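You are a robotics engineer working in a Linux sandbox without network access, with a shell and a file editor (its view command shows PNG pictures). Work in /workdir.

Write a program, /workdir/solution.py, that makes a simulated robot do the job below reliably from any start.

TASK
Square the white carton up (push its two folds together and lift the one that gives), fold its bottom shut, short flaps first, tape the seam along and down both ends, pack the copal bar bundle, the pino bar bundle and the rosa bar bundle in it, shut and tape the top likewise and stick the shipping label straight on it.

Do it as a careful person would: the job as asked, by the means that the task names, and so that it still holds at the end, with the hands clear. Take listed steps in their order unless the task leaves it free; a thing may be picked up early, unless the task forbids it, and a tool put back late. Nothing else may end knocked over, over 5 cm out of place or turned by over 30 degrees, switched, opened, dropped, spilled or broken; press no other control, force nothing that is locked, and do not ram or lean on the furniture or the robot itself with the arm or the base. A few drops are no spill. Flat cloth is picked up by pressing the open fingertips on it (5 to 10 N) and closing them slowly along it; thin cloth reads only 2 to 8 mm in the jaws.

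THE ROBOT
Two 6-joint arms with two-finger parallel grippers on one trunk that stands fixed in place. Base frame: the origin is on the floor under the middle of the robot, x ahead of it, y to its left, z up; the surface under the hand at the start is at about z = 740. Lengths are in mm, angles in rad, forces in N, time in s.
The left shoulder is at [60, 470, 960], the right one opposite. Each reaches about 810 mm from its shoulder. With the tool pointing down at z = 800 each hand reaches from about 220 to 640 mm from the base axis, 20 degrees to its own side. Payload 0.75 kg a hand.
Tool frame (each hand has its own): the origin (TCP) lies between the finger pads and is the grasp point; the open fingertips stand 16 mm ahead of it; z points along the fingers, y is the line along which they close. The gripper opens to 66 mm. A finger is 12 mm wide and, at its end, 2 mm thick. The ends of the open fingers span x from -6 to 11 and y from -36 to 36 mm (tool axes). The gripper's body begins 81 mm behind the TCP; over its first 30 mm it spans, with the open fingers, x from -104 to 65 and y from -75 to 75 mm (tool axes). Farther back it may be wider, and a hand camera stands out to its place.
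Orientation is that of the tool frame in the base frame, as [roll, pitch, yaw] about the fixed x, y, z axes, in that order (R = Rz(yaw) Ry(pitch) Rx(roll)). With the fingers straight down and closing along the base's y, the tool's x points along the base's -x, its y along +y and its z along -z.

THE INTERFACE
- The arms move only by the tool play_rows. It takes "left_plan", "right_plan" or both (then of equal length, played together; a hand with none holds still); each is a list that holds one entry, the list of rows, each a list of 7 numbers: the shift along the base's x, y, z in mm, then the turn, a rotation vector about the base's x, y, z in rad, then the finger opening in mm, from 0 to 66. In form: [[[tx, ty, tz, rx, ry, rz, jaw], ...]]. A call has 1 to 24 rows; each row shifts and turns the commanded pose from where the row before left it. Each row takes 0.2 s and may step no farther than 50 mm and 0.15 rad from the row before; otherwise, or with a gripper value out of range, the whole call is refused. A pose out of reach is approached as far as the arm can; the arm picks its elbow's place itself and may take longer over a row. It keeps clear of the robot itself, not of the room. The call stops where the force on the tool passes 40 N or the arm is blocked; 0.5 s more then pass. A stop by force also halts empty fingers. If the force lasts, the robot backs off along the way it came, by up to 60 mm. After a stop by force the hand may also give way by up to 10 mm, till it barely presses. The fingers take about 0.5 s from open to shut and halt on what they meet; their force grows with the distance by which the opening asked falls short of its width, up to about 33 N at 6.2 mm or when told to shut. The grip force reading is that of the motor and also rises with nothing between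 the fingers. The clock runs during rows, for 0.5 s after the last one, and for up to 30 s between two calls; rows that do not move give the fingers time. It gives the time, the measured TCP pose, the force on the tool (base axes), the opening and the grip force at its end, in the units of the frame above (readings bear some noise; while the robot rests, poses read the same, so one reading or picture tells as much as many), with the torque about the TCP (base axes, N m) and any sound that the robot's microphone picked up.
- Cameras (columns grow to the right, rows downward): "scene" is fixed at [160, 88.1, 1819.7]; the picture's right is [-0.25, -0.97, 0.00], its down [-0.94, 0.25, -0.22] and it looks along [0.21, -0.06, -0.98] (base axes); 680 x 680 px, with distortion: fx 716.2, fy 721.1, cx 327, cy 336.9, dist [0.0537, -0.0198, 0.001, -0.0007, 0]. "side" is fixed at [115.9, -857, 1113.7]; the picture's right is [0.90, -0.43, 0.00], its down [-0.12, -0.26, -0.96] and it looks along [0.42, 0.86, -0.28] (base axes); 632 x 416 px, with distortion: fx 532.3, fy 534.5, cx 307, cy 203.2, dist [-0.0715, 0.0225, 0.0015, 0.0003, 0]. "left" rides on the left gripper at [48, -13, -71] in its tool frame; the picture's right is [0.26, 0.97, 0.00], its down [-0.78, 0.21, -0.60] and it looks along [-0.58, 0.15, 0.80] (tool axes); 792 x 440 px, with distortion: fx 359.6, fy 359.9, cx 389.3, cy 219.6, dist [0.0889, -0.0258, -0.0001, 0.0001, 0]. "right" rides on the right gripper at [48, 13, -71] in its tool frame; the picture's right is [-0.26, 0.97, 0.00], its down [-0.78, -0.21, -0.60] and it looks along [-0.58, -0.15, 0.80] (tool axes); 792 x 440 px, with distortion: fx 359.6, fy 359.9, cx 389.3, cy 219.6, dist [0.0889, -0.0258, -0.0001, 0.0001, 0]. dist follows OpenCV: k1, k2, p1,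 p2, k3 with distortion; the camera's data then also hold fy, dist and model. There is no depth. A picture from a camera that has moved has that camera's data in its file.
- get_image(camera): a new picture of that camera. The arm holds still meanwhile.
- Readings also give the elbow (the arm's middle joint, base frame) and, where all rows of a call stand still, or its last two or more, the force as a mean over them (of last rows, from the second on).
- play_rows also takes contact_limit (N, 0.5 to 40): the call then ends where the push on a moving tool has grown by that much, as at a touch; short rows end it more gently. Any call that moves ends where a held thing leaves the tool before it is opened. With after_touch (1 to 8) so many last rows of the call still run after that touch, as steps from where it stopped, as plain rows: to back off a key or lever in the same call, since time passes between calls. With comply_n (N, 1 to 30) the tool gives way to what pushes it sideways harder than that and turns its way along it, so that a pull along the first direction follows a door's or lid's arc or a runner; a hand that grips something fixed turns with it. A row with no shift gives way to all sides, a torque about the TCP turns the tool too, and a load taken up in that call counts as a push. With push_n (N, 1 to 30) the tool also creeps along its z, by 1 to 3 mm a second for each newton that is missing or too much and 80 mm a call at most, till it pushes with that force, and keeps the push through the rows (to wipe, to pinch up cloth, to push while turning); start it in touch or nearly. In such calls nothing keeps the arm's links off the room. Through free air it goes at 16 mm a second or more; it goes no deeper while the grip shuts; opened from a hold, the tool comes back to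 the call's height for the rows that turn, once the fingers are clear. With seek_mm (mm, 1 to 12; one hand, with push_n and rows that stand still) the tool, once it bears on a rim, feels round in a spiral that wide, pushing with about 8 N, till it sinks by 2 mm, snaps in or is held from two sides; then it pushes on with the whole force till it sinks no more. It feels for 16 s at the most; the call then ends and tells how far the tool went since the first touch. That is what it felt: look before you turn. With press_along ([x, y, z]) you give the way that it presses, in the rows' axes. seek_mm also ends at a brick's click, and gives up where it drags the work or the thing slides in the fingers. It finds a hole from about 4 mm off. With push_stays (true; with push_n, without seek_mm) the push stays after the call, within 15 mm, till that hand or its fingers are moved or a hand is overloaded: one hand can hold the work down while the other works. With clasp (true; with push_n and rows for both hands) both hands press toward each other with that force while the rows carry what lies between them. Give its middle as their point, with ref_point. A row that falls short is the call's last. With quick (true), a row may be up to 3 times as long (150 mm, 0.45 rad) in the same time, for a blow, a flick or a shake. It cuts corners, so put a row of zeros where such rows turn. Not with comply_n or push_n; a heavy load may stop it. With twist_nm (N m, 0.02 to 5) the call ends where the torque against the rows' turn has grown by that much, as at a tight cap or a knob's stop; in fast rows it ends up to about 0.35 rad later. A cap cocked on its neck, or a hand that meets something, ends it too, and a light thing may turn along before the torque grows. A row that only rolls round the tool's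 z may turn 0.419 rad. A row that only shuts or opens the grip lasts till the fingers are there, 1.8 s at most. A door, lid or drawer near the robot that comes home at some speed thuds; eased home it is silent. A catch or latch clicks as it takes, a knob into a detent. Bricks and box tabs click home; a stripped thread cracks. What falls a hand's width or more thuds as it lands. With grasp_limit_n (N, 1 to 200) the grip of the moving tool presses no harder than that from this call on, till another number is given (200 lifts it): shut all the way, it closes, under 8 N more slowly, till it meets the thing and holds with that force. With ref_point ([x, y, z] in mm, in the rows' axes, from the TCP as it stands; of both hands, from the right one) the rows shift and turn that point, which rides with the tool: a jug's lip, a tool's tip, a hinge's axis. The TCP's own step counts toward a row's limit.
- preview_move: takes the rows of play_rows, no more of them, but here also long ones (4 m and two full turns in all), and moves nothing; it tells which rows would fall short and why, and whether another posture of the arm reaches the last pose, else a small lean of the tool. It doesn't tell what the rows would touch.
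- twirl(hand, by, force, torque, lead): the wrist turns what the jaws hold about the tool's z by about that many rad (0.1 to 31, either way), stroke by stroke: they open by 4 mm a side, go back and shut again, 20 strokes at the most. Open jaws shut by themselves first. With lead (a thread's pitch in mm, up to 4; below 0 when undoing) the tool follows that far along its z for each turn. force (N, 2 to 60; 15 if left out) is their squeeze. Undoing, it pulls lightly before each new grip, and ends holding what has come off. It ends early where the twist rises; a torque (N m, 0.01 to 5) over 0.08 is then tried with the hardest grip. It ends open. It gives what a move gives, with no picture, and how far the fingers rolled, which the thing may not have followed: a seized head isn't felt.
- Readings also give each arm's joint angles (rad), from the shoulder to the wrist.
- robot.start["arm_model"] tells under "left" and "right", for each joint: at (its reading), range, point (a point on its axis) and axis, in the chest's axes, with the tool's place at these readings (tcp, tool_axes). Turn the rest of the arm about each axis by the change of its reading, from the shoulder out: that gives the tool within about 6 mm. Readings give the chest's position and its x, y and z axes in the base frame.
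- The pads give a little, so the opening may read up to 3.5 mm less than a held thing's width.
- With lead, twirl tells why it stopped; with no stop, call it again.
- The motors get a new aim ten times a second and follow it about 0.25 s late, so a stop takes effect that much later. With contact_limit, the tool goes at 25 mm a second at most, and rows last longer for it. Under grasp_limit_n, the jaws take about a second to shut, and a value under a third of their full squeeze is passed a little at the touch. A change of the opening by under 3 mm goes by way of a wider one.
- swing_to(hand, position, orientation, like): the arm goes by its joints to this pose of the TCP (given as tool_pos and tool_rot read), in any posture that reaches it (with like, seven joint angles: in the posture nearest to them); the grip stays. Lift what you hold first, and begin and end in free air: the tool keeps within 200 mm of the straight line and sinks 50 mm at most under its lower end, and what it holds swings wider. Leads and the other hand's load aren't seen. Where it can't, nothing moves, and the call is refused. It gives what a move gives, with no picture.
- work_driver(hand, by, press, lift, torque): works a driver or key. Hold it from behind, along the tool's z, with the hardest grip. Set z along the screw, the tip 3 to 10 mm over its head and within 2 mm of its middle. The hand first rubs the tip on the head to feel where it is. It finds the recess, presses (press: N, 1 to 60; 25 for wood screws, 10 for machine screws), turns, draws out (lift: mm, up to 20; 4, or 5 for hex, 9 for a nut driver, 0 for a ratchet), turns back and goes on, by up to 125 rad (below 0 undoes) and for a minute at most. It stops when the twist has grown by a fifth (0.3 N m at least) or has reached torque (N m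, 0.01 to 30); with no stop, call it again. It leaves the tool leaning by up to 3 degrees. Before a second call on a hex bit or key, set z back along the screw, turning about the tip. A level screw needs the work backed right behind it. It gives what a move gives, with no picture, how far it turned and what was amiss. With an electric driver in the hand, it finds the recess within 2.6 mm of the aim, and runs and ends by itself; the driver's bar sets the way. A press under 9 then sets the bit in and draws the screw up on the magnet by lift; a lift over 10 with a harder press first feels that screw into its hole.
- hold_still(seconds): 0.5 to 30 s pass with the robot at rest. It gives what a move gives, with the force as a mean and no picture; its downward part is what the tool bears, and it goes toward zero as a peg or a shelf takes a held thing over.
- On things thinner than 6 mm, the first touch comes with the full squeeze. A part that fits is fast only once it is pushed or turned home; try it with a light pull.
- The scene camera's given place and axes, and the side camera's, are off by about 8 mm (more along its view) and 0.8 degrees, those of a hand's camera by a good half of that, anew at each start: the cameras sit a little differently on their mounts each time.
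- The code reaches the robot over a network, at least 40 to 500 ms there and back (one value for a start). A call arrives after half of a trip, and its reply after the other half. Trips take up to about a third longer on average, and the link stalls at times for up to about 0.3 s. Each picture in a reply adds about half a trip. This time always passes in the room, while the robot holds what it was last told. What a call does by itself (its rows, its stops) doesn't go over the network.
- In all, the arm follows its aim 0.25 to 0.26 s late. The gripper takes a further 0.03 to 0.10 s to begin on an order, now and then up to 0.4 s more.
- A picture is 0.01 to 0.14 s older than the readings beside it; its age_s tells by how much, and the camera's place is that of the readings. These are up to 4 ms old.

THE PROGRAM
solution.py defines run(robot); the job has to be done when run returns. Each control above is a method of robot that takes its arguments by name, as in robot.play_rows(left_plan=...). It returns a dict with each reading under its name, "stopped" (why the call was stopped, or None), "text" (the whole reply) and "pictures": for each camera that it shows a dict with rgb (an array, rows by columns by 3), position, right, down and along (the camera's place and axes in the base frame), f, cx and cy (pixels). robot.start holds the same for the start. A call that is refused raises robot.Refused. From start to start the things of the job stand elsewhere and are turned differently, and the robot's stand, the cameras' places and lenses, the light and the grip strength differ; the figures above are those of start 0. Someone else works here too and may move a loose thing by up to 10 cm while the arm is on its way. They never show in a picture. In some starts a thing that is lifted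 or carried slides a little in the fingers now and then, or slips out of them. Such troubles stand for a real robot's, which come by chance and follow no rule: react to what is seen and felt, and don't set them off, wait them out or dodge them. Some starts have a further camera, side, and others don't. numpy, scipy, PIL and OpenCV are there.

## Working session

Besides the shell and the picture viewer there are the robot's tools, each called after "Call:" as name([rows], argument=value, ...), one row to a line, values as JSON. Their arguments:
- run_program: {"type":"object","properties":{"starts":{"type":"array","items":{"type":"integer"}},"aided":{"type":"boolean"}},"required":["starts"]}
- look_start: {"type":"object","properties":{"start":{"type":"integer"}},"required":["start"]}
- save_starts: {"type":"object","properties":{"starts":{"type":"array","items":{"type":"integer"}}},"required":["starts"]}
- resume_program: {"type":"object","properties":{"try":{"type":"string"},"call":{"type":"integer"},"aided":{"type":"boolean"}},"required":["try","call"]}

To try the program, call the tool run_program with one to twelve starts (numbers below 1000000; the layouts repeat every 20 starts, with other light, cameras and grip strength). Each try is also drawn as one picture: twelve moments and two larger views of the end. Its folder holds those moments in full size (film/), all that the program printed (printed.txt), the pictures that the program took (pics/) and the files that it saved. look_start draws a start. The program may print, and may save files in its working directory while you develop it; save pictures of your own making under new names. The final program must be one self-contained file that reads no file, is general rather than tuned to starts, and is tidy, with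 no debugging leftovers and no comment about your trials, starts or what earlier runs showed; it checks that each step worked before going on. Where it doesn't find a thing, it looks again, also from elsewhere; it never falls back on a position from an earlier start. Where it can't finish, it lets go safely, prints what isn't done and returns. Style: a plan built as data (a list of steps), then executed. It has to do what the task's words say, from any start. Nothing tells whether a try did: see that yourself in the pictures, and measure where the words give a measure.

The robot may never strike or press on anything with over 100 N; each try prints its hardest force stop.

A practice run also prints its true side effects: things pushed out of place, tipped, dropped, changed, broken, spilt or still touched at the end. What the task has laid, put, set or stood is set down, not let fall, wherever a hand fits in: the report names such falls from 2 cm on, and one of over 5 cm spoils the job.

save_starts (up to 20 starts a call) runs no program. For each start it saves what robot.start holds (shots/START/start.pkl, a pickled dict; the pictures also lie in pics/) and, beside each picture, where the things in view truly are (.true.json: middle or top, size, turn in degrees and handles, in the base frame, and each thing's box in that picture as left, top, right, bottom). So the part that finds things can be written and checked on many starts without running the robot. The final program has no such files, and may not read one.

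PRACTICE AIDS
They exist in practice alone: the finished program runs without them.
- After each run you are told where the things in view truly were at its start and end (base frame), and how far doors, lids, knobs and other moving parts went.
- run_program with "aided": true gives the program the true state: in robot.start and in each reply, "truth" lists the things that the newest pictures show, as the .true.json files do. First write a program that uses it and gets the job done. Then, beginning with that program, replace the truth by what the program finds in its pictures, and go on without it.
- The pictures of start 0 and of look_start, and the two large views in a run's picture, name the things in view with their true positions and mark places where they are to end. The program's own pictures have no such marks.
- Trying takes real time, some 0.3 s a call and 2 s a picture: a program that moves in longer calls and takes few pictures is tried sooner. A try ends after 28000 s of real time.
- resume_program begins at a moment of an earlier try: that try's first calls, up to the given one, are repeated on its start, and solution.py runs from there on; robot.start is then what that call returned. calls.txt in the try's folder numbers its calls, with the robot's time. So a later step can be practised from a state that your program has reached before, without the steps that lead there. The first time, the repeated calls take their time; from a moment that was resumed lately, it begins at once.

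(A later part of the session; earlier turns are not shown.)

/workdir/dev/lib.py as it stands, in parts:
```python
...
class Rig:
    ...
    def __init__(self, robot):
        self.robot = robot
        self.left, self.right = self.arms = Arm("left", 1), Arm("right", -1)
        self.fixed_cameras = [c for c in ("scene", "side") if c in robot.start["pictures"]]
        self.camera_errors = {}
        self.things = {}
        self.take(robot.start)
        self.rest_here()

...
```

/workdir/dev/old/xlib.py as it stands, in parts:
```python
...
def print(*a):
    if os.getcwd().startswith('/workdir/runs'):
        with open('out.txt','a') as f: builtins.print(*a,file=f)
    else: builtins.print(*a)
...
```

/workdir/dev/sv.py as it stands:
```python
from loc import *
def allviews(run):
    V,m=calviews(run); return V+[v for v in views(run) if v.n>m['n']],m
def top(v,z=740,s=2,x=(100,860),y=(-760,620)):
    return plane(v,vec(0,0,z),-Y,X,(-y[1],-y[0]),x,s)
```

View /workdir/v/a.jpg

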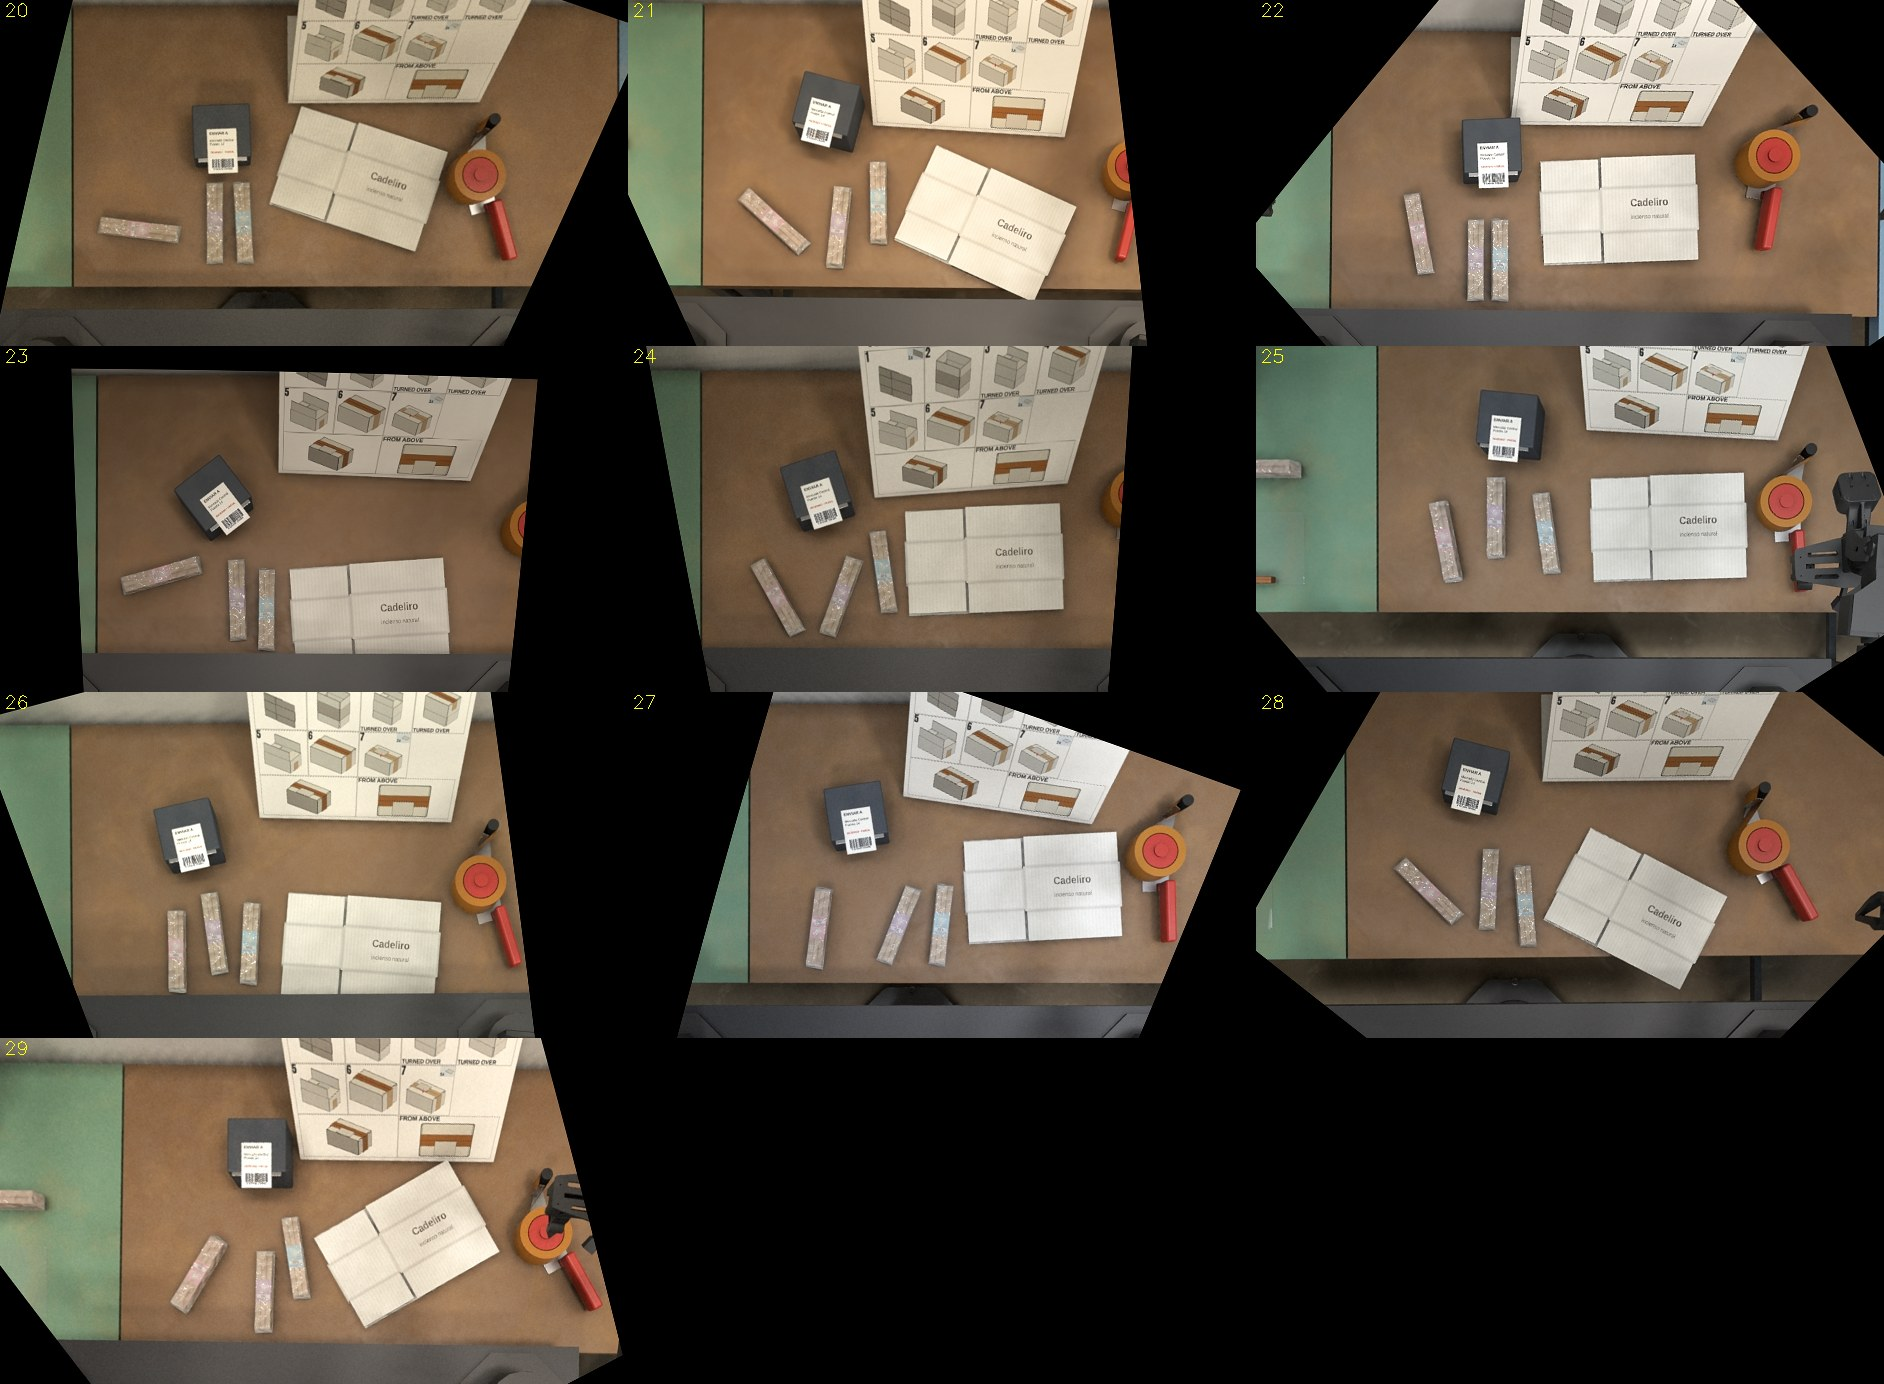

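Call:
run_program(starts=[30,31,32,33,34,35,36,37,38,39], aided=true)

```text
start 30: the program ran to its end; ended at 72 s after 37 calls; force stops 0; side effects: none; picture: runs/059_start30/film.png
truly, at the start (base frame, mm): white carton middle [293.0, -84.0, 742.0], turned -73.0 degrees; copal bar bundle middle [321.0, 84.0, 753.0], turned -96.0 degrees; white carton inside top [253.0, -96.0, 808.0], turned -73.0 degrees; pino bar bundle middle [318.0, 175.0, 753.0], turned -91.0 degrees; rosa bar bundle middle [381.0, 284.0, 753.0], turned -94.0 degrees; shipping label middle [500.0, 154.0, 815.0], turned -77.0 degrees; white carton left top flap middle [355.0, -23.0, 748.0], turned to 0.0 degrees (shut 90.0, open 0.0); white carton front top flap middle [371.0, -60.0, 742.0], turned to 0.0 degrees (shut 90.0, open 0.0); white carton left wall middle [281.0, -45.0, 748.0], turned to 2.0 degrees (shut 90.0, open 0.0); white carton back top flap middle [408.0, -185.0, 750.0], turned to 0.0 degrees (shut 90.0, open 0.0); white carton back wall middle [330.0, -208.0, 750.0], turned to 178.0 degrees (shut 90.0, open 0.0); white carton left bottom flap middle [207.0, -68.0, 748.0], turned to 0.0 degrees (shut 90.0, open 0.0); white carton front bottom flap middle [215.0, -107.0, 742.0], turned to 0.0 degrees (shut 90.0, open 0.0); white carton back bottom flap middle [252.0, -232.0, 750.0], turned to 0.0 degrees (shut 90.0, open 0.0); leaflet middle [614.0, -179.0, 873.0], turned -89.0 degrees; label feeder middle [537.0, 162.0, 777.0], turned -77.0 degrees
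truly, at the end (base frame, mm): white carton middle [293.0, -84.0, 742.0], turned -73.0 degrees; copal bar bundle middle [321.0, 84.0, 753.0], turned -96.0 degrees; white carton inside top [253.0, -96.0, 808.0], turned -73.0 degrees; pino bar bundle middle [318.0, 175.0, 753.0], turned -91.0 degrees; rosa bar bundle middle [381.0, 284.0, 753.0], turned -94.0 degrees; shipping label middle [500.0, 154.0, 815.0], turned -77.0 degrees; white carton back wall middle [330.0, -208.0, 750.0], turned to 178.0 degrees (shut 90.0, open 0.0); white carton back bottom flap middle [252.0, -232.0, 750.0], turned to 0.0 degrees (shut 90.0, open 0.0); white carton back top flap middle [408.0, -185.0, 750.0], turned to 0.0 degrees (shut 90.0, open 0.0); white carton front bottom flap middle [215.0, -107.0, 742.0], turned to 0.0 degrees (shut 90.0, open 0.0); white carton left wall middle [281.0, -45.0, 748.0], turned to 2.0 degrees (shut 90.0, open 0.0); white carton left bottom flap middle [207.0, -68.0, 748.0], turned to 0.0 degrees (shut 90.0, open 0.0); white carton front top flap middle [371.0, -60.0, 742.0], turned to 0.0 degrees (shut 90.0, open 0.0); label feeder middle [537.0, 162.0, 777.0], turned -77.0 degrees; white carton left top flap middle [355.0, -23.0, 748.0], turned to 0.0 degrees (shut 90.0, open 0.0); leaflet middle [614.0, -179.0, 873.0], turned -89.0 degrees
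truly, parts that move: white carton left top flap turns from 90 (shut) to 0 (open) degrees: 0 at the start, 0 to 0 on the way, 0 at the end; white carton front top flap turns from 90 (shut) to 0 (open) degrees: 0 at the start, 0 to 0 on the way, 0 at the end; white carton left wall turns from 90 (shut) to 0 (open) degrees: 2 at the start, 2 to 2 on the way, 2 at the end; white carton back top flap turns from 90 (shut) to 0 (open) degrees: 0 at the start, 0 to 0 on the way, 0 at the end; white carton back wall turns from 90 (shut) to 0 (open) degrees: 178 at the start, 178 to 178 on the way, 178 at the end; white carton left bottom flap turns from 90 (shut) to 0 (open) degrees: 0 at the start, 0 to 0 on the way, 0 at the end; white carton front bottom flap turns from 90 (shut) to 0 (open) degrees: 0 at the start, 0 to 0 on the way, 0 at the end; white carton back bottom flap turns from 90 (shut) to 0 (open) degrees: 0 at the start, 0 to 0 on the way, 0 at the end

start 31: the program ran to its end; ended at 62 s after 37 calls; force stops 0; side effects: none; picture: runs/059_start31/film.png
truly, at the start (base frame, mm): white carton middle [455.0, -188.0, 742.0], turned -84.0 degrees; copal bar bundle middle [458.0, 188.0, 753.0], turned 104.0 degrees; white carton inside top [413.0, -192.0, 808.0], turned -84.0 degrees; pino bar bundle middle [346.0, -4.0, 753.0], turned -91.0 degrees; rosa bar bundle middle [353.0, 75.0, 753.0], turned -87.0 degrees; shipping label middle [514.0, 32.0, 815.0], turned -95.0 degrees; white carton left bottom flap middle [374.0, -156.0, 748.0], turned to 0.0 degrees (shut 90.0, open 0.0); white carton front bottom flap middle [374.0, -196.0, 742.0], turned to 0.0 degrees (shut 90.0, open 0.0); white carton left wall middle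 [451.0, -148.0, 748.0], turned to 2.0 degrees (shut 90.0, open 0.0); white carton back bottom flap middle [388.0, -325.0, 750.0], turned to 0.0 degrees (shut 90.0, open 0.0); white carton left top flap middle [528.0, -139.0, 748.0], turned to 0.0 degrees (shut 90.0, open 0.0); white carton back wall middle [469.0, -317.0, 750.0], turned to 178.0 degrees (shut 90.0, open 0.0); white carton right bottom flap middle [396.0, -365.0, 744.0], turned to -0.0 degrees (shut 90.0, open 0.0); white carton front top flap middle [536.0, -179.0, 742.0], turned to 0.0 degrees (shut 90.0, open 0.0); white carton back top flap middle [550.0, -308.0, 750.0], turned to 0.0 degrees (shut 90.0, open 0.0); label feeder middle [552.0, 29.0, 777.0], turned -95.0 degrees
truly, at the end (base frame, mm): white carton middle [455.0, -188.0, 742.0], turned -84.0 degrees; copal bar bundle middle [458.0, 188.0, 753.0], turned 104.0 degrees; white carton inside top [413.0, -192.0, 808.0], turned -84.0 degrees; pino bar bundle middle [346.0, -4.0, 753.0], turned -91.0 degrees; rosa bar bundle middle [353.0, 75.0, 753.0], turned -87.0 degrees; shipping label middle [514.0, 32.0, 815.0], turned -95.0 degrees; white carton left bottom flap middle [374.0, -156.0, 748.0], turned to 0.0 degrees (shut 90.0, open 0.0); white carton front bottom flap middle [374.0, -196.0, 742.0], turned to 0.0 degrees (shut 90.0, open 0.0); white carton back bottom flap middle [388.0, -325.0, 750.0], turned to 0.0 degrees (shut 90.0, open 0.0); white carton left wall middle [451.0, -148.0, 748.0], turned to 2.0 degrees (shut 90.0, open 0.0); white carton right bottom flap middle [396.0, -365.0, 744.0], turned to -0.0 degrees (shut 90.0, open 0.0); white carton back wall middle [469.0, -317.0, 750.0], turned to 178.0 degrees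 (shut 90.0, open 0.0); white carton left top flap middle [528.0, -139.0, 748.0], turned to 0.0 degrees (shut 90.0, open 0.0); white carton front top flap middle [536.0, -179.0, 742.0], turned to 0.0 degrees (shut 90.0, open 0.0); label feeder middle [552.0, 29.0, 777.0], turned -95.0 degrees; white carton back top flap middle [550.0, -308.0, 750.0], turned to 0.0 degrees (shut 90.0, open 0.0)
truly, parts that move: white carton left bottom flap turns from 90 (shut) to 0 (open) degrees: 0 at the start, 0 to 0 on the way, 0 at the end; white carton front bottom flap turns from 90 (shut) to 0 (open) degrees: 0 at the start, 0 to 0 on the way, 0 at the end; white carton left wall turns from 90 (shut) to 0 (open) degrees: 2 at the start, 2 to 2 on the way, 2 at the end; white carton back bottom flap turns from 90 (shut) to 0 (open) degrees: 0 at the start, 0 to 0 on the way, 0 at the end; white carton left top flap turns from 90 (shut) to 0 (open) degrees: 0 at the start, 0 to 0 on the way, 0 at the end; white carton back wall turns from 90 (shut) to 0 (open) degrees: 178 at the start, 178 to 178 on the way, 178 at the end; white carton right bottom flap turns from 90 (shut) to 0 (open) degrees: -0 at the start, -0 to -0 on the way, -0 at the end; white carton front top flap turns from 90 (shut) to 0 (open) degrees: 0 at the start, 0 to 0 on the way, 0 at the end

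start 32: the program ran to its end; ended at 67 s after 37 calls; force stops 0; side effects: none; picture: runs/059_start32/film.png
truly, at the start (base frame, mm): white carton middle [446.0, -233.0, 742.0], turned -80.0 degrees; copal bar bundle middle [343.0, -68.0, 753.0], turned -93.0 degrees; white carton inside top [405.0, -240.0, 808.0], turned -80.0 degrees; pino bar bundle middle [360.0, 3.0, 753.0], turned -99.0 degrees; rosa bar bundle middle [330.0, 162.0, 753.0], turned 55.0 degrees; shipping label middle [516.0, -31.0, 815.0], turned -79.0 degrees; white carton left bottom flap middle [363.0, -207.0, 748.0], turned to 0.0 degrees (shut 90.0, open 0.0); white carton front bottom flap middle [366.0, -247.0, 742.0], turned to 0.0 degrees (shut 90.0, open 0.0); white carton left wall middle [439.0, -194.0, 748.0], turned to 2.0 degrees (shut 90.0, open 0.0); white carton left top flap middle [515.0, -180.0, 748.0], turned to 0.0 degrees (shut 90.0, open 0.0); white carton back bottom flap middle [389.0, -375.0, 750.0], turned to 0.0 degrees (shut 90.0, open 0.0); white carton front top flap middle [526.0, -219.0, 742.0], turned to 0.0 degrees (shut 90.0, open 0.0); white carton back wall middle [469.0, -361.0, 750.0], turned to 178.0 degrees (shut 90.0, open 0.0); white carton right bottom flap middle [400.0, -414.0, 744.0], turned to -0.0 degrees (shut 90.0, open 0.0); white carton right wall middle [476.0, -401.0, 744.0], turned to 2.0 degrees (shut 90.0, open 0.0); white carton back top flap middle [549.0, -347.0, 750.0], turned to 0.0 degrees (shut 90.0, open 0.0)
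truly, at the end (base frame, mm): white carton middle [446.0, -233.0, 742.0], turned -80.0 degrees; copal bar bundle middle [343.0, -68.0, 753.0], turned -93.0 degrees; white carton inside top [405.0, -240.0, 808.0], turned -80.0 degrees; pino bar bundle middle [360.0, 3.0, 753.0], turned -99.0 degrees; rosa bar bundle middle [330.0, 162.0, 753.0], turned 55.0 degrees; shipping label middle [516.0, -31.0, 815.0], turned -79.0 degrees; white carton left bottom flap middle [363.0, -207.0, 748.0], turned to 0.0 degrees (shut 90.0, open 0.0); white carton front bottom flap middle [366.0, -247.0, 742.0], turned to 0.0 degrees (shut 90.0, open 0.0); white carton left wall middle [439.0, -194.0, 748.0], turned to 2.0 degrees (shut 90.0, open 0.0); white carton back bottom flap middle [389.0, -375.0, 750.0], turned to 0.0 degrees (shut 90.0, open 0.0); white carton back wall middle [469.0, -361.0, 750.0], turned to 178.0 degrees (shut 90.0, open 0.0); white carton left top flap middle [515.0, -180.0, 748.0], turned to 0.0 degrees (shut 90.0, open 0.0); white carton right bottom flap middle [400.0, -414.0, 744.0], turned to -0.0 degrees (shut 90.0, open 0.0); white carton front top flap middle [526.0, -219.0, 742.0], turned to 0.0 degrees (shut 90.0, open 0.0); white carton right wall middle [476.0, -401.0, 744.0], turned to 2.0 degrees (shut 90.0, open 0.0); white carton back top flap middle [549.0, -347.0, 750.0], turned to 0.0 degrees (shut 90.0, open 0.0)
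truly, parts that move: white carton left bottom flap turns from 90 (shut) to 0 (open) degrees: 0 at the start, 0 to 0 on the way, 0 at the end; white carton front bottom flap turns from 90 (shut) to 0 (open) degrees: 0 at the start, 0 to 0 on the way, 0 at the end; white carton left wall turns from 90 (shut) to 0 (open) degrees: 2 at the start, 2 to 2 on the way, 2 at the end; white carton left top flap turns from 90 (shut) to 0 (open) degrees: 0 at the start, 0 to 0 on the way, 0 at the end; white carton back bottom flap turns from 90 (shut) to 0 (open) degrees: 0 at the start, 0 to 0 on the way, 0 at the end; white carton front top flap turns from 90 (shut) to 0 (open) degrees: 0 at the start, 0 to 0 on the way, 0 at the end; white carton back wall turns from 90 (shut) to 0 (open) degrees: 178 at the start, 178 to 178 on the way, 178 at the end; white carton right bottom flap turns from 90 (shut) to 0 (open) degrees: -0 at the start, -0 to -0 on the way, -0 at the end

start 33: the program ran to its end; ended at 70 s after 37 calls; force stops 0; side effects: none; picture: runs/059_start33/film.png
truly, at the start (base frame, mm): white carton middle [449.0, -223.0, 742.0], turned -85.0 degrees; copal bar bundle middle [340.0, -18.0, 753.0], turned -81.0 degrees; white carton inside top [407.0, -227.0, 808.0], turned -85.0 degrees; pino bar bundle middle [363.0, 47.0, 753.0], turned -90.0 degrees; rosa bar bundle middle [366.0, 208.0, 753.0], turned -165.0 degrees; shipping label middle [510.0, 10.0, 815.0], turned -88.0 degrees; label feeder middle [548.0, 11.0, 777.0], turned -88.0 degrees; white carton left bottom flap middle [368.0, -191.0, 748.0], turned to 0.0 degrees (shut 90.0, open 0.0); white carton front bottom flap middle [368.0, -231.0, 742.0],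 turned to 0.0 degrees (shut 90.0, open 0.0); white carton left wall middle [445.0, -183.0, 748.0], turned to 2.0 degrees (shut 90.0, open 0.0); white carton back bottom flap middle [380.0, -360.0, 750.0], turned to 0.0 degrees (shut 90.0, open 0.0); white carton back wall middle [461.0, -353.0, 750.0], turned to 178.0 degrees (shut 90.0, open 0.0); white carton right bottom flap middle [388.0, -400.0, 744.0], turned to -0.0 degrees (shut 90.0, open 0.0); white carton left top flap middle [522.0, -176.0, 748.0], turned to 0.0 degrees (shut 90.0, open 0.0); white carton front top flap middle [530.0, -216.0, 742.0], turned to 0.0 degrees (shut 90.0, open 0.0); white carton right wall middle [465.0, -393.0, 744.0], turned to 2.0 degrees (shut 90.0, open 0.0)
truly, at the end (base frame, mm): white carton middle [449.0, -223.0, 742.0], turned -85.0 degrees; copal bar bundle middle [340.0, -18.0, 753.0], turned -81.0 degrees; white carton inside top [407.0, -227.0, 808.0], turned -85.0 degrees; pino bar bundle middle [363.0, 47.0, 753.0], turned -90.0 degrees; rosa bar bundle middle [366.0, 208.0, 753.0], turned -165.0 degrees; shipping label middle [510.0, 10.0, 815.0], turned -88.0 degrees; white carton left bottom flap middle [368.0, -191.0, 748.0], turned to 0.0 degrees (shut 90.0, open 0.0); white carton front bottom flap middle [368.0, -231.0, 742.0], turned to 0.0 degrees (shut 90.0, open 0.0); white carton left wall middle [445.0, -183.0, 748.0], turned to 2.0 degrees (shut 90.0, open 0.0); white carton back bottom flap middle [380.0, -360.0, 750.0], turned to 0.0 degrees (shut 90.0, open 0.0); white carton back wall middle [461.0, -353.0, 750.0], turned to 178.0 degrees (shut 90.0, open 0.0); white carton right bottom flap middle [388.0, -400.0, 744.0], turned to -0.0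 degrees (shut 90.0, open 0.0); white carton left top flap middle [522.0, -176.0, 748.0], turned to 0.0 degrees (shut 90.0, open 0.0); white carton front top flap middle [530.0, -216.0, 742.0], turned to 0.0 degrees (shut 90.0, open 0.0); white carton right wall middle [465.0, -393.0, 744.0], turned to 2.0 degrees (shut 90.0, open 0.0); white carton back top flap middle [542.0, -345.0, 750.0], turned to 0.0 degrees (shut 90.0, open 0.0)
truly, parts that move: white carton left bottom flap turns from 90 (shut) to 0 (open) degrees: 0 at the start, 0 to 0 on the way, 0 at the end; white carton front bottom flap turns from 90 (shut) to 0 (open) degrees: 0 at the start, 0 to 0 on the way, 0 at the end; white carton left wall turns from 90 (shut) to 0 (open) degrees: 2 at the start, 2 to 2 on the way, 2 at the end; white carton back bottom flap turns from 90 (shut) to 0 (open) degrees: 0 at the start, 0 to 0 on the way, 0 at the end; white carton back wall turns from 90 (shut) to 0 (open) degrees: 178 at the start, 178 to 178 on the way, 178 at the end; white carton right bottom flap turns from 90 (shut) to 0 (open) degrees: -0 at the start, -0 to -0 on the way, -0 at the end; white carton left top flap turns from 90 (shut) to 0 (open) degrees: 0 at the start, 0 to 0 on the way, 0 at the end; white carton front top flap turns from 90 (shut) to 0 (open) degrees: 0 at the start, 0 to 0 on the way, 0 at the end

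start 34: the program ran to its end; ended at 76 s after 37 calls; force stops 0; side effects: none; picture: runs/059_start34/film.png
truly, at the start (base frame, mm): white carton middle [423.0, -187.0, 742.0], turned -127.0 degrees; copal bar bundle middle [304.0, -9.0, 753.0], turned -86.0 degrees; white carton inside top [389.0, -162.0, 808.0], turned -127.0 degrees; pino bar bundle middle [387.0, 62.0, 753.0], turned -93.0 degrees; rosa bar bundle middle [384.0, 184.0, 753.0], turned 39.0 degrees; shipping label middle [532.0, 54.0, 815.0], turned -94.0 degrees; white carton front bottom flap middle [357.0, -139.0, 742.0], turned to 0.0 degrees (shut 90.0, open 0.0); white carton left bottom flap middle [384.0, -109.0, 748.0], turned to 0.0 degrees (shut 90.0, open 0.0); white carton back bottom flap middle [280.0, -243.0, 750.0], turned to 0.0 degrees (shut 90.0, open 0.0); white carton left wall middle [447.0, -155.0, 748.0], turned to 2.0 degrees (shut 90.0, open 0.0); white carton back wall middle [345.0, -292.0, 750.0], turned to 178.0 degrees (shut 90.0, open 0.0); white carton right bottom flap middle [259.0, -278.0, 744.0], turned to -0.0 degrees (shut 90.0, open 0.0); white carton right wall middle [321.0, -324.0, 744.0], turned to 2.0 degrees (shut 90.0, open 0.0); white carton left top flap middle [509.0, -201.0, 748.0], turned to 0.0 degrees (shut 90.0, open 0.0); white carton front top flap middle [488.0, -236.0, 742.0], turned to 0.0 degrees (shut 90.0, open 0.0); label feeder middle [570.0, 51.0, 777.0], turned -94.0 degrees
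truly, at the end (base frame, mm): white carton middle [423.0, -187.0, 742.0], turned -127.0 degrees; copal bar bundle middle [304.0, -9.0, 753.0], turned -86.0 degrees; white carton inside top [389.0, -162.0, 808.0], turned -127.0 degrees; pino bar bundle middle [387.0, 62.0, 753.0], turned -93.0 degrees; rosa bar bundle middle [384.0, 184.0, 753.0], turned 39.0 degrees; shipping label middle [532.0, 54.0, 815.0], turned -94.0 degrees; white carton back bottom flap middle [280.0, -243.0, 750.0], turned to 0.0 degrees (shut 90.0, open 0.0); white carton back wall middle [345.0, -292.0, 750.0], turned to 178.0 degrees (shut 90.0, open 0.0); white carton right bottom flap middle [259.0, -278.0, 744.0], turned to -0.0 degrees (shut 90.0, open 0.0); white carton front bottom flap middle [357.0, -139.0, 742.0], turned to 0.0 degrees (shut 90.0, open 0.0); white carton right wall middle [321.0, -324.0, 744.0], turned to 2.0 degrees (shut 90.0, open 0.0); white carton left bottom flap middle [384.0, -109.0, 748.0], turned to 0.0 degrees (shut 90.0, open 0.0); white carton left wall middle [447.0, -155.0, 748.0], turned to 2.0 degrees (shut 90.0, open 0.0); white carton back top flap middle [411.0, -340.0, 750.0], turned to 0.0 degrees (shut 90.0, open 0.0); white carton right top flap middle [384.0, -370.0, 744.0], turned to -0.0 degrees (shut 90.0, open 0.0); white carton front top flap middle [488.0, -236.0, 742.0], turned to 0.0 degrees (shut 90.0, open 0.0)
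truly, parts that move: white carton front bottom flap turns from 90 (shut) to 0 (open) degrees: 0 at the start, 0 to 0 on the way, 0 at the end; white carton left bottom flap turns from 90 (shut) to 0 (open) degrees: 0 at the start, 0 to 0 on the way, 0 at the end; white carton back bottom flap turns from 90 (shut) to 0 (open) degrees: 0 at the start, 0 to 0 on the way, 0 at the end; white carton left wall turns from 90 (shut) to 0 (open) degrees: 2 at the start, 2 to 2 on the way, 2 at the end; white carton back wall turns from 90 (shut) to 0 (open) degrees: 178 at the start, 178 to 178 on the way, 178 at the end; white carton right bottom flap turns from 90 (shut) to 0 (open) degrees: -0 at the start, -0 to -0 on the way, -0 at the end; white carton right wall turns from 90 (shut) to 0 (open) degrees: 2 at the start, 2 to 2 on the way, 2 at the end; white carton left top flap turns from 90 (shut) to 0 (open) degrees: 0 at the start, 0 to 0 on the way, 0 at the end

start 35: the program ran to its end; ended at 67 s after 37 calls; force stops 0; side effects: none; picture: runs/059_start35/film.png
truly, at the start (base frame, mm): white carton middle [321.0, -147.0, 742.0], turned -102.0 degrees; copal bar bundle middle [371.0, 21.0, 753.0], turned -90.0 degrees; white carton inside top [280.0, -139.0, 808.0], turned -102.0 degrees; pino bar bundle middle [362.0, 102.0, 753.0], turned -85.0 degrees; rosa bar bundle middle [344.0, 240.0, 753.0], turned 149.0 degrees; shipping label middle [531.0, 178.0, 815.0], turned -116.0 degrees; white carton left wall middle [330.0, -108.0, 748.0], turned to 2.0 degrees (shut 90.0, open 0.0); white carton left top flap middle [405.0, -124.0, 748.0], turned to 0.0 degrees (shut 90.0, open 0.0); white carton left bottom flap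 middle [254.0, -92.0, 748.0], turned to 0.0 degrees (shut 90.0, open 0.0); white carton front top flap middle [401.0, -164.0, 742.0], turned to 0.0 degrees (shut 90.0, open 0.0); white carton front bottom flap middle [242.0, -130.0, 742.0], turned to 0.0 degrees (shut 90.0, open 0.0); white carton back wall middle [295.0, -274.0, 750.0], turned to 178.0 degrees (shut 90.0, open 0.0); white carton back top flap middle [374.0, -291.0, 750.0], turned to 0.0 degrees (shut 90.0, open 0.0); white carton back bottom flap middle [215.0, -258.0, 750.0], turned to 0.0 degrees (shut 90.0, open 0.0); white carton right wall middle [286.0, -314.0, 744.0], turned to 2.0 degrees (shut 90.0, open 0.0); white carton right top flap middle [362.0, -330.0, 744.0], turned to -0.0 degrees (shut 90.0, open 0.0)
truly, at the end (base frame, mm): white carton middle [321.0, -147.0, 742.0], turned -102.0 degrees; copal bar bundle middle [371.0, 21.0, 753.0], turned -90.0 degrees; white carton inside top [280.0, -139.0, 808.0], turned -102.0 degrees; pino bar bundle middle [362.0, 102.0, 753.0], turned -85.0 degrees; rosa bar bundle middle [344.0, 240.0, 753.0], turned 149.0 degrees; shipping label middle [531.0, 178.0, 815.0], turned -116.0 degrees; white carton back wall middle [295.0, -274.0, 750.0], turned to 178.0 degrees (shut 90.0, open 0.0); white carton back bottom flap middle [215.0, -258.0, 750.0], turned to 0.0 degrees (shut 90.0, open 0.0); white carton back top flap middle [374.0, -291.0, 750.0], turned to 0.0 degrees (shut 90.0, open 0.0); white carton left wall middle [330.0, -108.0, 748.0], turned to 2.0 degrees (shut 90.0, open 0.0); white carton right wall middle [286.0, -314.0, 744.0], turned to 2.0 degrees (shut 90.0, open 0.0); white carton front bottom flap middle [242.0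, -130.0, 742.0], turned to 0.0 degrees (shut 90.0, open 0.0); white carton front top flap middle [401.0, -164.0, 742.0], turned to 0.0 degrees (shut 90.0, open 0.0); white carton left bottom flap middle [254.0, -92.0, 748.0], turned to 0.0 degrees (shut 90.0, open 0.0); white carton right bottom flap middle [211.0, -298.0, 744.0], turned to -0.0 degrees (shut 90.0, open 0.0); white carton left top flap middle [405.0, -124.0, 748.0], turned to 0.0 degrees (shut 90.0, open 0.0)
truly, parts that move: white carton left wall turns from 90 (shut) to 0 (open) degrees: 2 at the start, 2 to 2 on the way, 2 at the end; white carton left top flap turns from 90 (shut) to 0 (open) degrees: 0 at the start, 0 to 0 on the way, 0 at the end; white carton left bottom flap turns from 90 (shut) to 0 (open) degrees: 0 at the start, 0 to 0 on the way, 0 at the end; white carton front top flap turns from 90 (shut) to 0 (open) degrees: 0 at the start, 0 to 0 on the way, 0 at the end; white carton front bottom flap turns from 90 (shut) to 0 (open) degrees: 0 at the start, 0 to 0 on the way, 0 at the end; white carton back wall turns from 90 (shut) to 0 (open) degrees: 178 at the start, 178 to 178 on the way, 178 at the end; white carton back top flap turns from 90 (shut) to 0 (open) degrees: 0 at the start, 0 to 0 on the way, 0 at the end; white carton back bottom flap turns from 90 (shut) to 0 (open) degrees: 0 at the start, 0 to 0 on the way, 0 at the end

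start 36: the program ran to its end; ended at 73 s after 37 calls; force stops 0; side effects: none; picture: runs/059_start36/film.png
truly, at the start (base frame, mm): white carton middle [384.0, -191.0, 742.0], turned -100.0 degrees; copal bar bundle middle [384.0, -14.0, 753.0], turned -85.0 degrees; white carton inside top [343.0, -183.0, 808.0], turned -100.0 degrees; pino bar bundle middle [347.0, 69.0, 753.0], turned -98.0 degrees; rosa bar bundle middle [360.0, 159.0, 753.0], turned -73.0 degrees; shipping label middle [544.0, 97.0, 815.0], turned -106.0 degrees; white carton left bottom flap middle [315.0, -137.0, 748.0], turned to 0.0 degrees (shut 90.0, open 0.0); white carton left wall middle [391.0, -151.0, 748.0], turned to 2.0 degrees (shut 90.0, open 0.0); white carton front bottom flap middle [304.0, -176.0, 742.0], turned to 0.0 degrees (shut 90.0, open 0.0); label feeder middle [581.0, 86.0, 777.0], turned -106.0 degrees; white carton left top flap middle [467.0, -165.0, 748.0], turned to 0.0 degrees (shut 90.0, open 0.0); white carton back bottom flap middle [280.0, -304.0, 750.0], turned to 0.0 degrees (shut 90.0, open 0.0); white carton front top flap middle [464.0, -206.0, 742.0], turned to 0.0 degrees (shut 90.0, open 0.0); white carton back wall middle [360.0, -319.0, 750.0], turned to 178.0 degrees (shut 90.0, open 0.0); white carton right bottom flap middle [277.0, -344.0, 744.0], turned to -0.0 degrees (shut 90.0, open 0.0); white carton back top flap middle [440.0, -333.0, 750.0], turned to 0.0 degrees (shut 90.0, open 0.0)
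truly, at the end (base frame, mm): white carton middle [384.0, -191.0, 742.0], turned -100.0 degrees; copal bar bundle middle [384.0, -14.0, 753.0], turned -85.0 degrees; white carton inside top [343.0, -183.0, 808.0], turned -100.0 degrees; pino bar bundle middle [347.0, 69.0, 753.0], turned -98.0 degrees; rosa bar bundle middle [360.0, 159.0, 753.0], turned -73.0 degrees; shipping label middle [544.0, 97.0, 815.0], turned -106.0 degrees; white carton front bottom flap middle [304.0, -176.0, 742.0], turned to 0.0 degrees (shut 90.0, open 0.0); white carton left bottom flap middle [315.0, -137.0, 748.0], turned to 0.0 degrees (shut 90.0, open 0.0); white carton back bottom flap middle [280.0, -304.0, 750.0], turned to 0.0 degrees (shut 90.0, open 0.0); white carton left wall middle [391.0, -151.0, 748.0], turned to 2.0 degrees (shut 90.0, open 0.0); white carton back wall middle [360.0, -319.0, 750.0], turned to 178.0 degrees (shut 90.0, open 0.0); white carton right bottom flap middle [277.0, -344.0, 744.0], turned to -0.0 degrees (shut 90.0, open 0.0); white carton right wall middle [353.0, -358.0, 744.0], turned to 2.0 degrees (shut 90.0, open 0.0); white carton left top flap middle [467.0, -165.0, 748.0], turned to 0.0 degrees (shut 90.0, open 0.0); white carton front top flap middle [464.0, -206.0, 742.0], turned to 0.0 degrees (shut 90.0, open 0.0); white carton back top flap middle [440.0, -333.0, 750.0], turned to 0.0 degrees (shut 90.0, open 0.0)
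truly, parts that move: white carton left bottom flap turns from 90 (shut) to 0 (open) degrees: 0 at the start, 0 to 0 on the way, 0 at the end; white carton left wall turns from 90 (shut) to 0 (open) degrees: 2 at the start, 2 to 2 on the way, 2 at the end; white carton front bottom flap turns from 90 (shut) to 0 (open) degrees: 0 at the start, 0 to 0 on the way, 0 at the end; white carton left top flap turns from 90 (shut) to 0 (open) degrees: 0 at the start, 0 to 0 on the way, 0 at the end; white carton back bottom flap turns from 90 (shut) to 0 (open) degrees: 0 at the start, 0 to 0 on the way, 0 at the end; white carton front top flap turns from 90 (shut) to 0 (open) degrees: 0 at the start, 0 to 0 on the way, 0 at the end; white carton back wall turns from 90 (shut) to 0 (open) degrees: 178 at the start, 178 to 178 on the way, 178 at the end; white carton right bottom flap turns from 90 (shut) to 0 (open) degrees: -0 at the start, -0 to -0 on the way, -0 at the end

start 37: the program ran to its end; ended at 62 s after 37 calls; force stops 0; side effects: none; picture: runs/059_start37/film.png
truly, at the start (base frame, mm): white carton middle [350.0, -34.0, 742.0], turned -86.0 degrees; copal bar bundle middle [479.0, 112.0, 753.0], turned -94.0 degrees; white carton inside top [308.0, -36.0, 808.0], turned -86.0 degrees; pino bar bundle middle [376.0, 180.0, 753.0], turned -95.0 degrees; rosa bar bundle middle [376.0, 319.0, 753.0], turned -74.0 degrees; shipping label middle [549.0, 239.0, 815.0], turned -108.0 degrees; label feeder middle [585.0, 228.0, 777.0], turned -108.0 degrees; white carton left bottom flap middle [270.0, 1.0, 748.0], turned to 0.0 degrees (shut 90.0, open 0.0); white carton front bottom flap middle [269.0, -39.0, 742.0], turned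 to 0.0 degrees (shut 90.0, open 0.0); white carton left wall middle [347.0, 6.0, 748.0], turned to 2.0 degrees (shut 90.0, open 0.0); white carton back bottom flap middle [277.0, -169.0, 750.0], turned to 0.0 degrees (shut 90.0, open 0.0); white carton back wall middle [359.0, -163.0, 750.0], turned to 178.0 degrees (shut 90.0, open 0.0); white carton left top flap middle [425.0, 11.0, 748.0], turned to 0.0 degrees (shut 90.0, open 0.0); white carton front top flap middle [431.0, -28.0, 742.0], turned to 0.0 degrees (shut 90.0, open 0.0); white carton back top flap middle [440.0, -158.0, 750.0], turned to 0.0 degrees (shut 90.0, open 0.0)
truly, at the end (base frame, mm): white carton middle [350.0, -34.0, 742.0], turned -86.0 degrees; copal bar bundle middle [479.0, 112.0, 753.0], turned -94.0 degrees; white carton inside top [308.0, -36.0, 808.0], turned -86.0 degrees; pino bar bundle middle [376.0, 180.0, 753.0], turned -95.0 degrees; rosa bar bundle middle [376.0, 319.0, 753.0], turned -74.0 degrees; shipping label middle [549.0, 239.0, 815.0], turned -108.0 degrees; white carton back bottom flap middle [277.0, -169.0, 750.0], turned to 0.0 degrees (shut 90.0, open 0.0); white carton back wall middle [359.0, -163.0, 750.0], turned to 178.0 degrees (shut 90.0, open 0.0); white carton back top flap middle [440.0, -158.0, 750.0], turned to 0.0 degrees (shut 90.0, open 0.0); white carton left wall middle [347.0, 6.0, 748.0], turned to 2.0 degrees (shut 90.0, open 0.0); white carton left bottom flap middle [270.0, 1.0, 748.0], turned to 0.0 degrees (shut 90.0, open 0.0); white carton front bottom flap middle [269.0, -39.0, 742.0], turned to 0.0 degrees (shut 90.0, open 0.0); white carton left top flap middle [425.0, 11.0, 748.0], turned to 0.0 degrees (shut 90.0, open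 0.0); white carton front top flap middle [431.0, -28.0, 742.0], turned to 0.0 degrees (shut 90.0, open 0.0); red tape gun middle [496.0, -388.0, 769.0], turned 2.0 degrees; label feeder middle [585.0, 228.0, 777.0], turned -108.0 degrees
truly, parts that move: white carton left bottom flap turns from 90 (shut) to 0 (open) degrees: 0 at the start, 0 to 0 on the way, 0 at the end; white carton front bottom flap turns from 90 (shut) to 0 (open) degrees: 0 at the start, 0 to 0 on the way, 0 at the end; white carton left wall turns from 90 (shut) to 0 (open) degrees: 2 at the start, 2 to 2 on the way, 2 at the end; white carton back bottom flap turns from 90 (shut) to 0 (open) degrees: 0 at the start, 0 to 0 on the way, 0 at the end; white carton back wall turns from 90 (shut) to 0 (open) degrees: 178 at the start, 178 to 178 on the way, 178 at the end; white carton left top flap turns from 90 (shut) to 0 (open) degrees: 0 at the start, 0 to 0 on the way, 0 at the end; white carton front top flap turns from 90 (shut) to 0 (open) degrees: 0 at the start, 0 to 0 on the way, 0 at the end; white carton back top flap turns from 90 (shut) to 0 (open) degrees: 0 at the start, 0 to 0 on the way, 0 at the end

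start 38: the program ran to its end; ended at 62 s after 37 calls; force stops 0; side effects: none; picture: runs/059_start38/film.png
truly, at the start (base frame, mm): white carton middle [342.0, -158.0, 742.0], turned -108.0 degrees; copal bar bundle middle [462.0, 18.0, 753.0], turned -92.0 degrees; white carton inside top [302.0, -145.0, 808.0], turned -108.0 degrees; pino bar bundle middle [336.0, 107.0, 753.0], turned -76.0 degrees; rosa bar bundle middle [352.0, 254.0, 753.0], turned 155.0 degrees; shipping label middle [513.0, 184.0, 815.0], turned -94.0 degrees; white carton left bottom flap middle [280.0, -96.0, 748.0], turned to 0.0 degrees (shut 90.0, open 0.0); white carton front bottom flap middle [264.0, -133.0, 742.0], turned to 0.0 degrees (shut 90.0, open 0.0); white carton left wall middle [354.0, -120.0, 748.0], turned to 2.0 degrees (shut 90.0, open 0.0); white carton back bottom flap middle [224.0, -257.0, 750.0], turned to 0.0 degrees (shut 90.0, open 0.0); label feeder middle [551.0, 181.0, 777.0], turned -94.0 degrees; white carton left top flap middle [428.0, -144.0, 748.0], turned to 0.0 degrees (shut 90.0, open 0.0); white carton back wall middle [302.0, -282.0, 750.0], turned to 178.0 degrees (shut 90.0, open 0.0); white carton front top flap middle [419.0, -183.0, 742.0], turned to 0.0 degrees (shut 90.0, open 0.0); white carton right bottom flap middle [216.0, -296.0, 744.0], turned to -0.0 degrees (shut 90.0, open 0.0); white carton right wall middle [289.0, -320.0, 744.0], turned to 2.0 degrees (shut 90.0, open 0.0)
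truly, at the end (base frame, mm): white carton middle [342.0, -158.0, 742.0], turned -108.0 degrees; copal bar bundle middle [462.0, 18.0, 753.0], turned -92.0 degrees; white carton inside top [302.0, -145.0, 808.0], turned -108.0 degrees; pino bar bundle middle [336.0, 107.0, 753.0], turned -76.0 degrees; rosa bar bundle middle [352.0, 254.0, 753.0], turned 155.0 degrees; shipping label middle [513.0, 184.0, 815.0], turned -94.0 degrees; white carton back wall middle [302.0, -282.0, 750.0], turned to 178.0 degrees (shut 90.0, open 0.0); white carton back bottom flap middle [224.0, -257.0, 750.0], turned to 0.0 degrees (shut 90.0, open 0.0); white carton right wall middle [289.0, -320.0, 744.0], turned to 2.0 degrees (shut 90.0, open 0.0); white carton back top flap middle [379.0, -307.0, 750.0], turned to 0.0 degrees (shut 90.0, open 0.0); white carton front bottom flap middle [264.0, -133.0, 742.0], turned to 0.0 degrees (shut 90.0, open 0.0); white carton left wall middle [354.0, -120.0, 748.0], turned to 2.0 degrees (shut 90.0, open 0.0); white carton right bottom flap middle [216.0, -296.0, 744.0], turned to -0.0 degrees (shut 90.0, open 0.0); white carton left bottom flap middle [280.0, -96.0, 748.0], turned to 0.0 degrees (shut 90.0, open 0.0); white carton front top flap middle [419.0, -183.0, 742.0], turned to 0.0 degrees (shut 90.0, open 0.0); white carton right top flap middle [363.0, -344.0, 744.0], turned to -0.0 degrees (shut 90.0, open 0.0)
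truly, parts that move: white carton left bottom flap turns from 90 (shut) to 0 (open) degrees: 0 at the start, 0 to 0 on the way, 0 at the end; white carton front bottom flap turns from 90 (shut) to 0 (open) degrees: 0 at the start, 0 to 0 on the way, 0 at the end; white carton left wall turns from 90 (shut) to 0 (open) degrees: 2 at the start, 2 to 2 on the way, 2 at the end; white carton back bottom flap turns from 90 (shut) to 0 (open) degrees: 0 at the start, 0 to 0 on the way, 0 at the end; white carton left top flap turns from 90 (shut) to 0 (open) degrees: 0 at the start, 0 to 0 on the way, 0 at the end; white carton back wall turns from 90 (shut) to 0 (open) degrees: 178 at the start, 178 to 178 on the way, 178 at the end; white carton front top flap turns from 90 (shut) to 0 (open) degrees: 0 at the start, 0 to 0 on the way, 0 at the end; white carton right bottom flap turns from 90 (shut) to 0 (open) degrees: -0 at the start, -0 to -0 on the way, -0 at the end

start 39: the program ran to its end; ended at 80 s after 37 calls; force stops 0; side effects: none; picture: runs/059_start39/film.png
truly, at the start (base frame, mm): white carton middle [356.0, -160.0, 742.0], turned -124.0 degrees; copal bar bundle middle [288.0, 9.0, 753.0], turned -80.0 degrees; white carton inside top [321.0, -137.0, 808.0], turned -124.0 degrees; pino bar bundle middle [332.0, 84.0, 753.0], turned -93.0 degrees; rosa bar bundle middle [302.0, 227.0, 753.0], turned 26.0 degrees; shipping label middle [489.0, 104.0, 815.0], turned -75.0 degrees; white carton left wall middle [378.0, -126.0, 748.0], turned to 2.0 degrees (shut 90.0, open 0.0); white carton left top flap middle [443.0, -169.0, 748.0], turned to 0.0 degrees (shut 90.0, open 0.0); white carton front top flap middle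 [424.0, -205.0, 742.0], turned to 0.0 degrees (shut 90.0, open 0.0); white carton left bottom flap middle [314.0, -84.0, 748.0], turned to 0.0 degrees (shut 90.0, open 0.0); white carton front bottom flap middle [288.0, -115.0, 742.0], turned to 0.0 degrees (shut 90.0, open 0.0); white carton back wall middle [284.0, -268.0, 750.0], turned to 178.0 degrees (shut 90.0, open 0.0); white carton back top flap middle [352.0, -313.0, 750.0], turned to 0.0 degrees (shut 90.0, open 0.0); label feeder middle [526.0, 113.0, 777.0], turned -75.0 degrees; white carton back bottom flap middle [217.0, -223.0, 750.0], turned to 0.0 degrees (shut 90.0, open 0.0); white carton right wall middle [262.0, -302.0, 744.0], turned to 2.0 degrees (shut 90.0, open 0.0)
truly, at the end (base frame, mm): white carton middle [356.0, -160.0, 742.0], turned -124.0 degrees; copal bar bundle middle [288.0, 9.0, 753.0], turned -80.0 degrees; white carton inside top [321.0, -137.0, 808.0], turned -124.0 degrees; pino bar bundle middle [332.0, 84.0, 753.0], turned -93.0 degrees; rosa bar bundle middle [302.0, 227.0, 753.0], turned 26.0 degrees; shipping label middle [489.0, 104.0, 815.0], turned -75.0 degrees; white carton back wall middle [284.0, -268.0, 750.0], turned to 178.0 degrees (shut 90.0, open 0.0); white carton back bottom flap middle [217.0, -223.0, 750.0], turned to 0.0 degrees (shut 90.0, open 0.0); white carton right wall middle [262.0, -302.0, 744.0], turned to 2.0 degrees (shut 90.0, open 0.0); white carton back top flap middle [352.0, -313.0, 750.0], turned to 0.0 degrees (shut 90.0, open 0.0); white carton front bottom flap middle [288.0, -115.0, 742.0], turned to 0.0 degrees (shut 90.0, open 0.0); white carton left wall middle [378.0, -126.0, 748.0], turned to 2.0 degrees (shut 90.0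, open 0.0); white carton right top flap middle [327.0, -344.0, 744.0], turned to -0.0 degrees (shut 90.0, open 0.0); white carton front top flap middle [424.0, -205.0, 742.0], turned to 0.0 degrees (shut 90.0, open 0.0); white carton left bottom flap middle [314.0, -84.0, 748.0], turned to 0.0 degrees (shut 90.0, open 0.0); white carton left top flap middle [443.0, -169.0, 748.0], turned to 0.0 degrees (shut 90.0, open 0.0)
truly, parts that move: white carton left wall turns from 90 (shut) to 0 (open) degrees: 2 at the start, 2 to 2 on the way, 2 at the end; white carton left top flap turns from 90 (shut) to 0 (open) degrees: 0 at the start, 0 to 0 on the way, 0 at the end; white carton front top flap turns from 90 (shut) to 0 (open) degrees: 0 at the start, 0 to 0 on the way, 0 at the end; white carton left bottom flap turns from 90 (shut) to 0 (open) degrees: 0 at the start, 0 to 0 on the way, 0 at the end; white carton front bottom flap turns from 90 (shut) to 0 (open) degrees: 0 at the start, 0 to 0 on the way, 0 at the end; white carton back wall turns from 90 (shut) to 0 (open) degrees: 178 at the start, 178 to 178 on the way, 178 at the end; white carton back top flap turns from 90 (shut) to 0 (open) degrees: 0 at the start, 0 to 0 on the way, 0 at the end; white carton back bottom flap turns from 90 (shut) to 0 (open) degrees: 0 at the start, 0 to 0 on the way, 0 at the end
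```

```bash
cd /workdir/dev; ls -l --time-style=+%H:%M:%S ../runs/059*/mark_cal.pkl | awk '{print $6}' | tr '\n' ' '; python3 - <<'EOF'
from sv import *
ims=[]
for s in range(30,40):
    V,m=allviews(f'059_start{s}'); v=[v for v in V if v.name=='scene'][0]; im=top(v,s=2.8); cv2.putText(im,str(s),(4,16),0,.6,(255,255,0),1); ims.append(im)
    print(s,[v.name[0:2] for v in V][12:], 'red tape gun' in V[-1].truth,'leaflet' in V[-1].truth, np.r_[m['rig']['camera_errors']['scene'][:3]])
out(ims,3,1)
EOF
```

```text
02:05:53 02:06:12 02:05:45 02:06:22 02:05:55 02:05:45 02:06:50 02:06:18 02:06:47 02:06:24 30 ['sc', 'si', 'le', 'ri', 'le', 'ri'] True True [ 3.5  3.  -2.3]
31 ['sc', 'si', 'le', 'ri', 'le', 'ri'] True True [-2.6 -0.7  6.5]
32 ['sc', 'si', 'le', 'ri', 'le', 'ri'] True True [2.4 9.1 8.1]
33 ['sc', 'si', 'le', 'ri', 'le', 'ri'] True True [-2.2 -4.7  3.6]
34 ['sc', 'si', 'le', 'ri', 'le', 'ri'] True True [-5.2 -1.4 -1.5]
35 ['sc', 'si', 'le', 'ri', 'le', 'ri'] True True [10.5  4.6 -0.4]
36 ['sc', 'si', 'le', 'ri', 'le', 'ri'] True True [ 5.2  1.9 10.1]
37 ['sc', 'si', 'le', 'ri', 'le', 'ri'] True True [-3.5  3.8 11. ]
38 ['sc', 'si', 'le', 'ri', 'le', 'ri'] True True [ 8.9 12.7 -7.4]
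39 ['sc', 'si', 'le', 'ri', 'le', 'ri'] True True [  2.1   1.9 -18.5]
```

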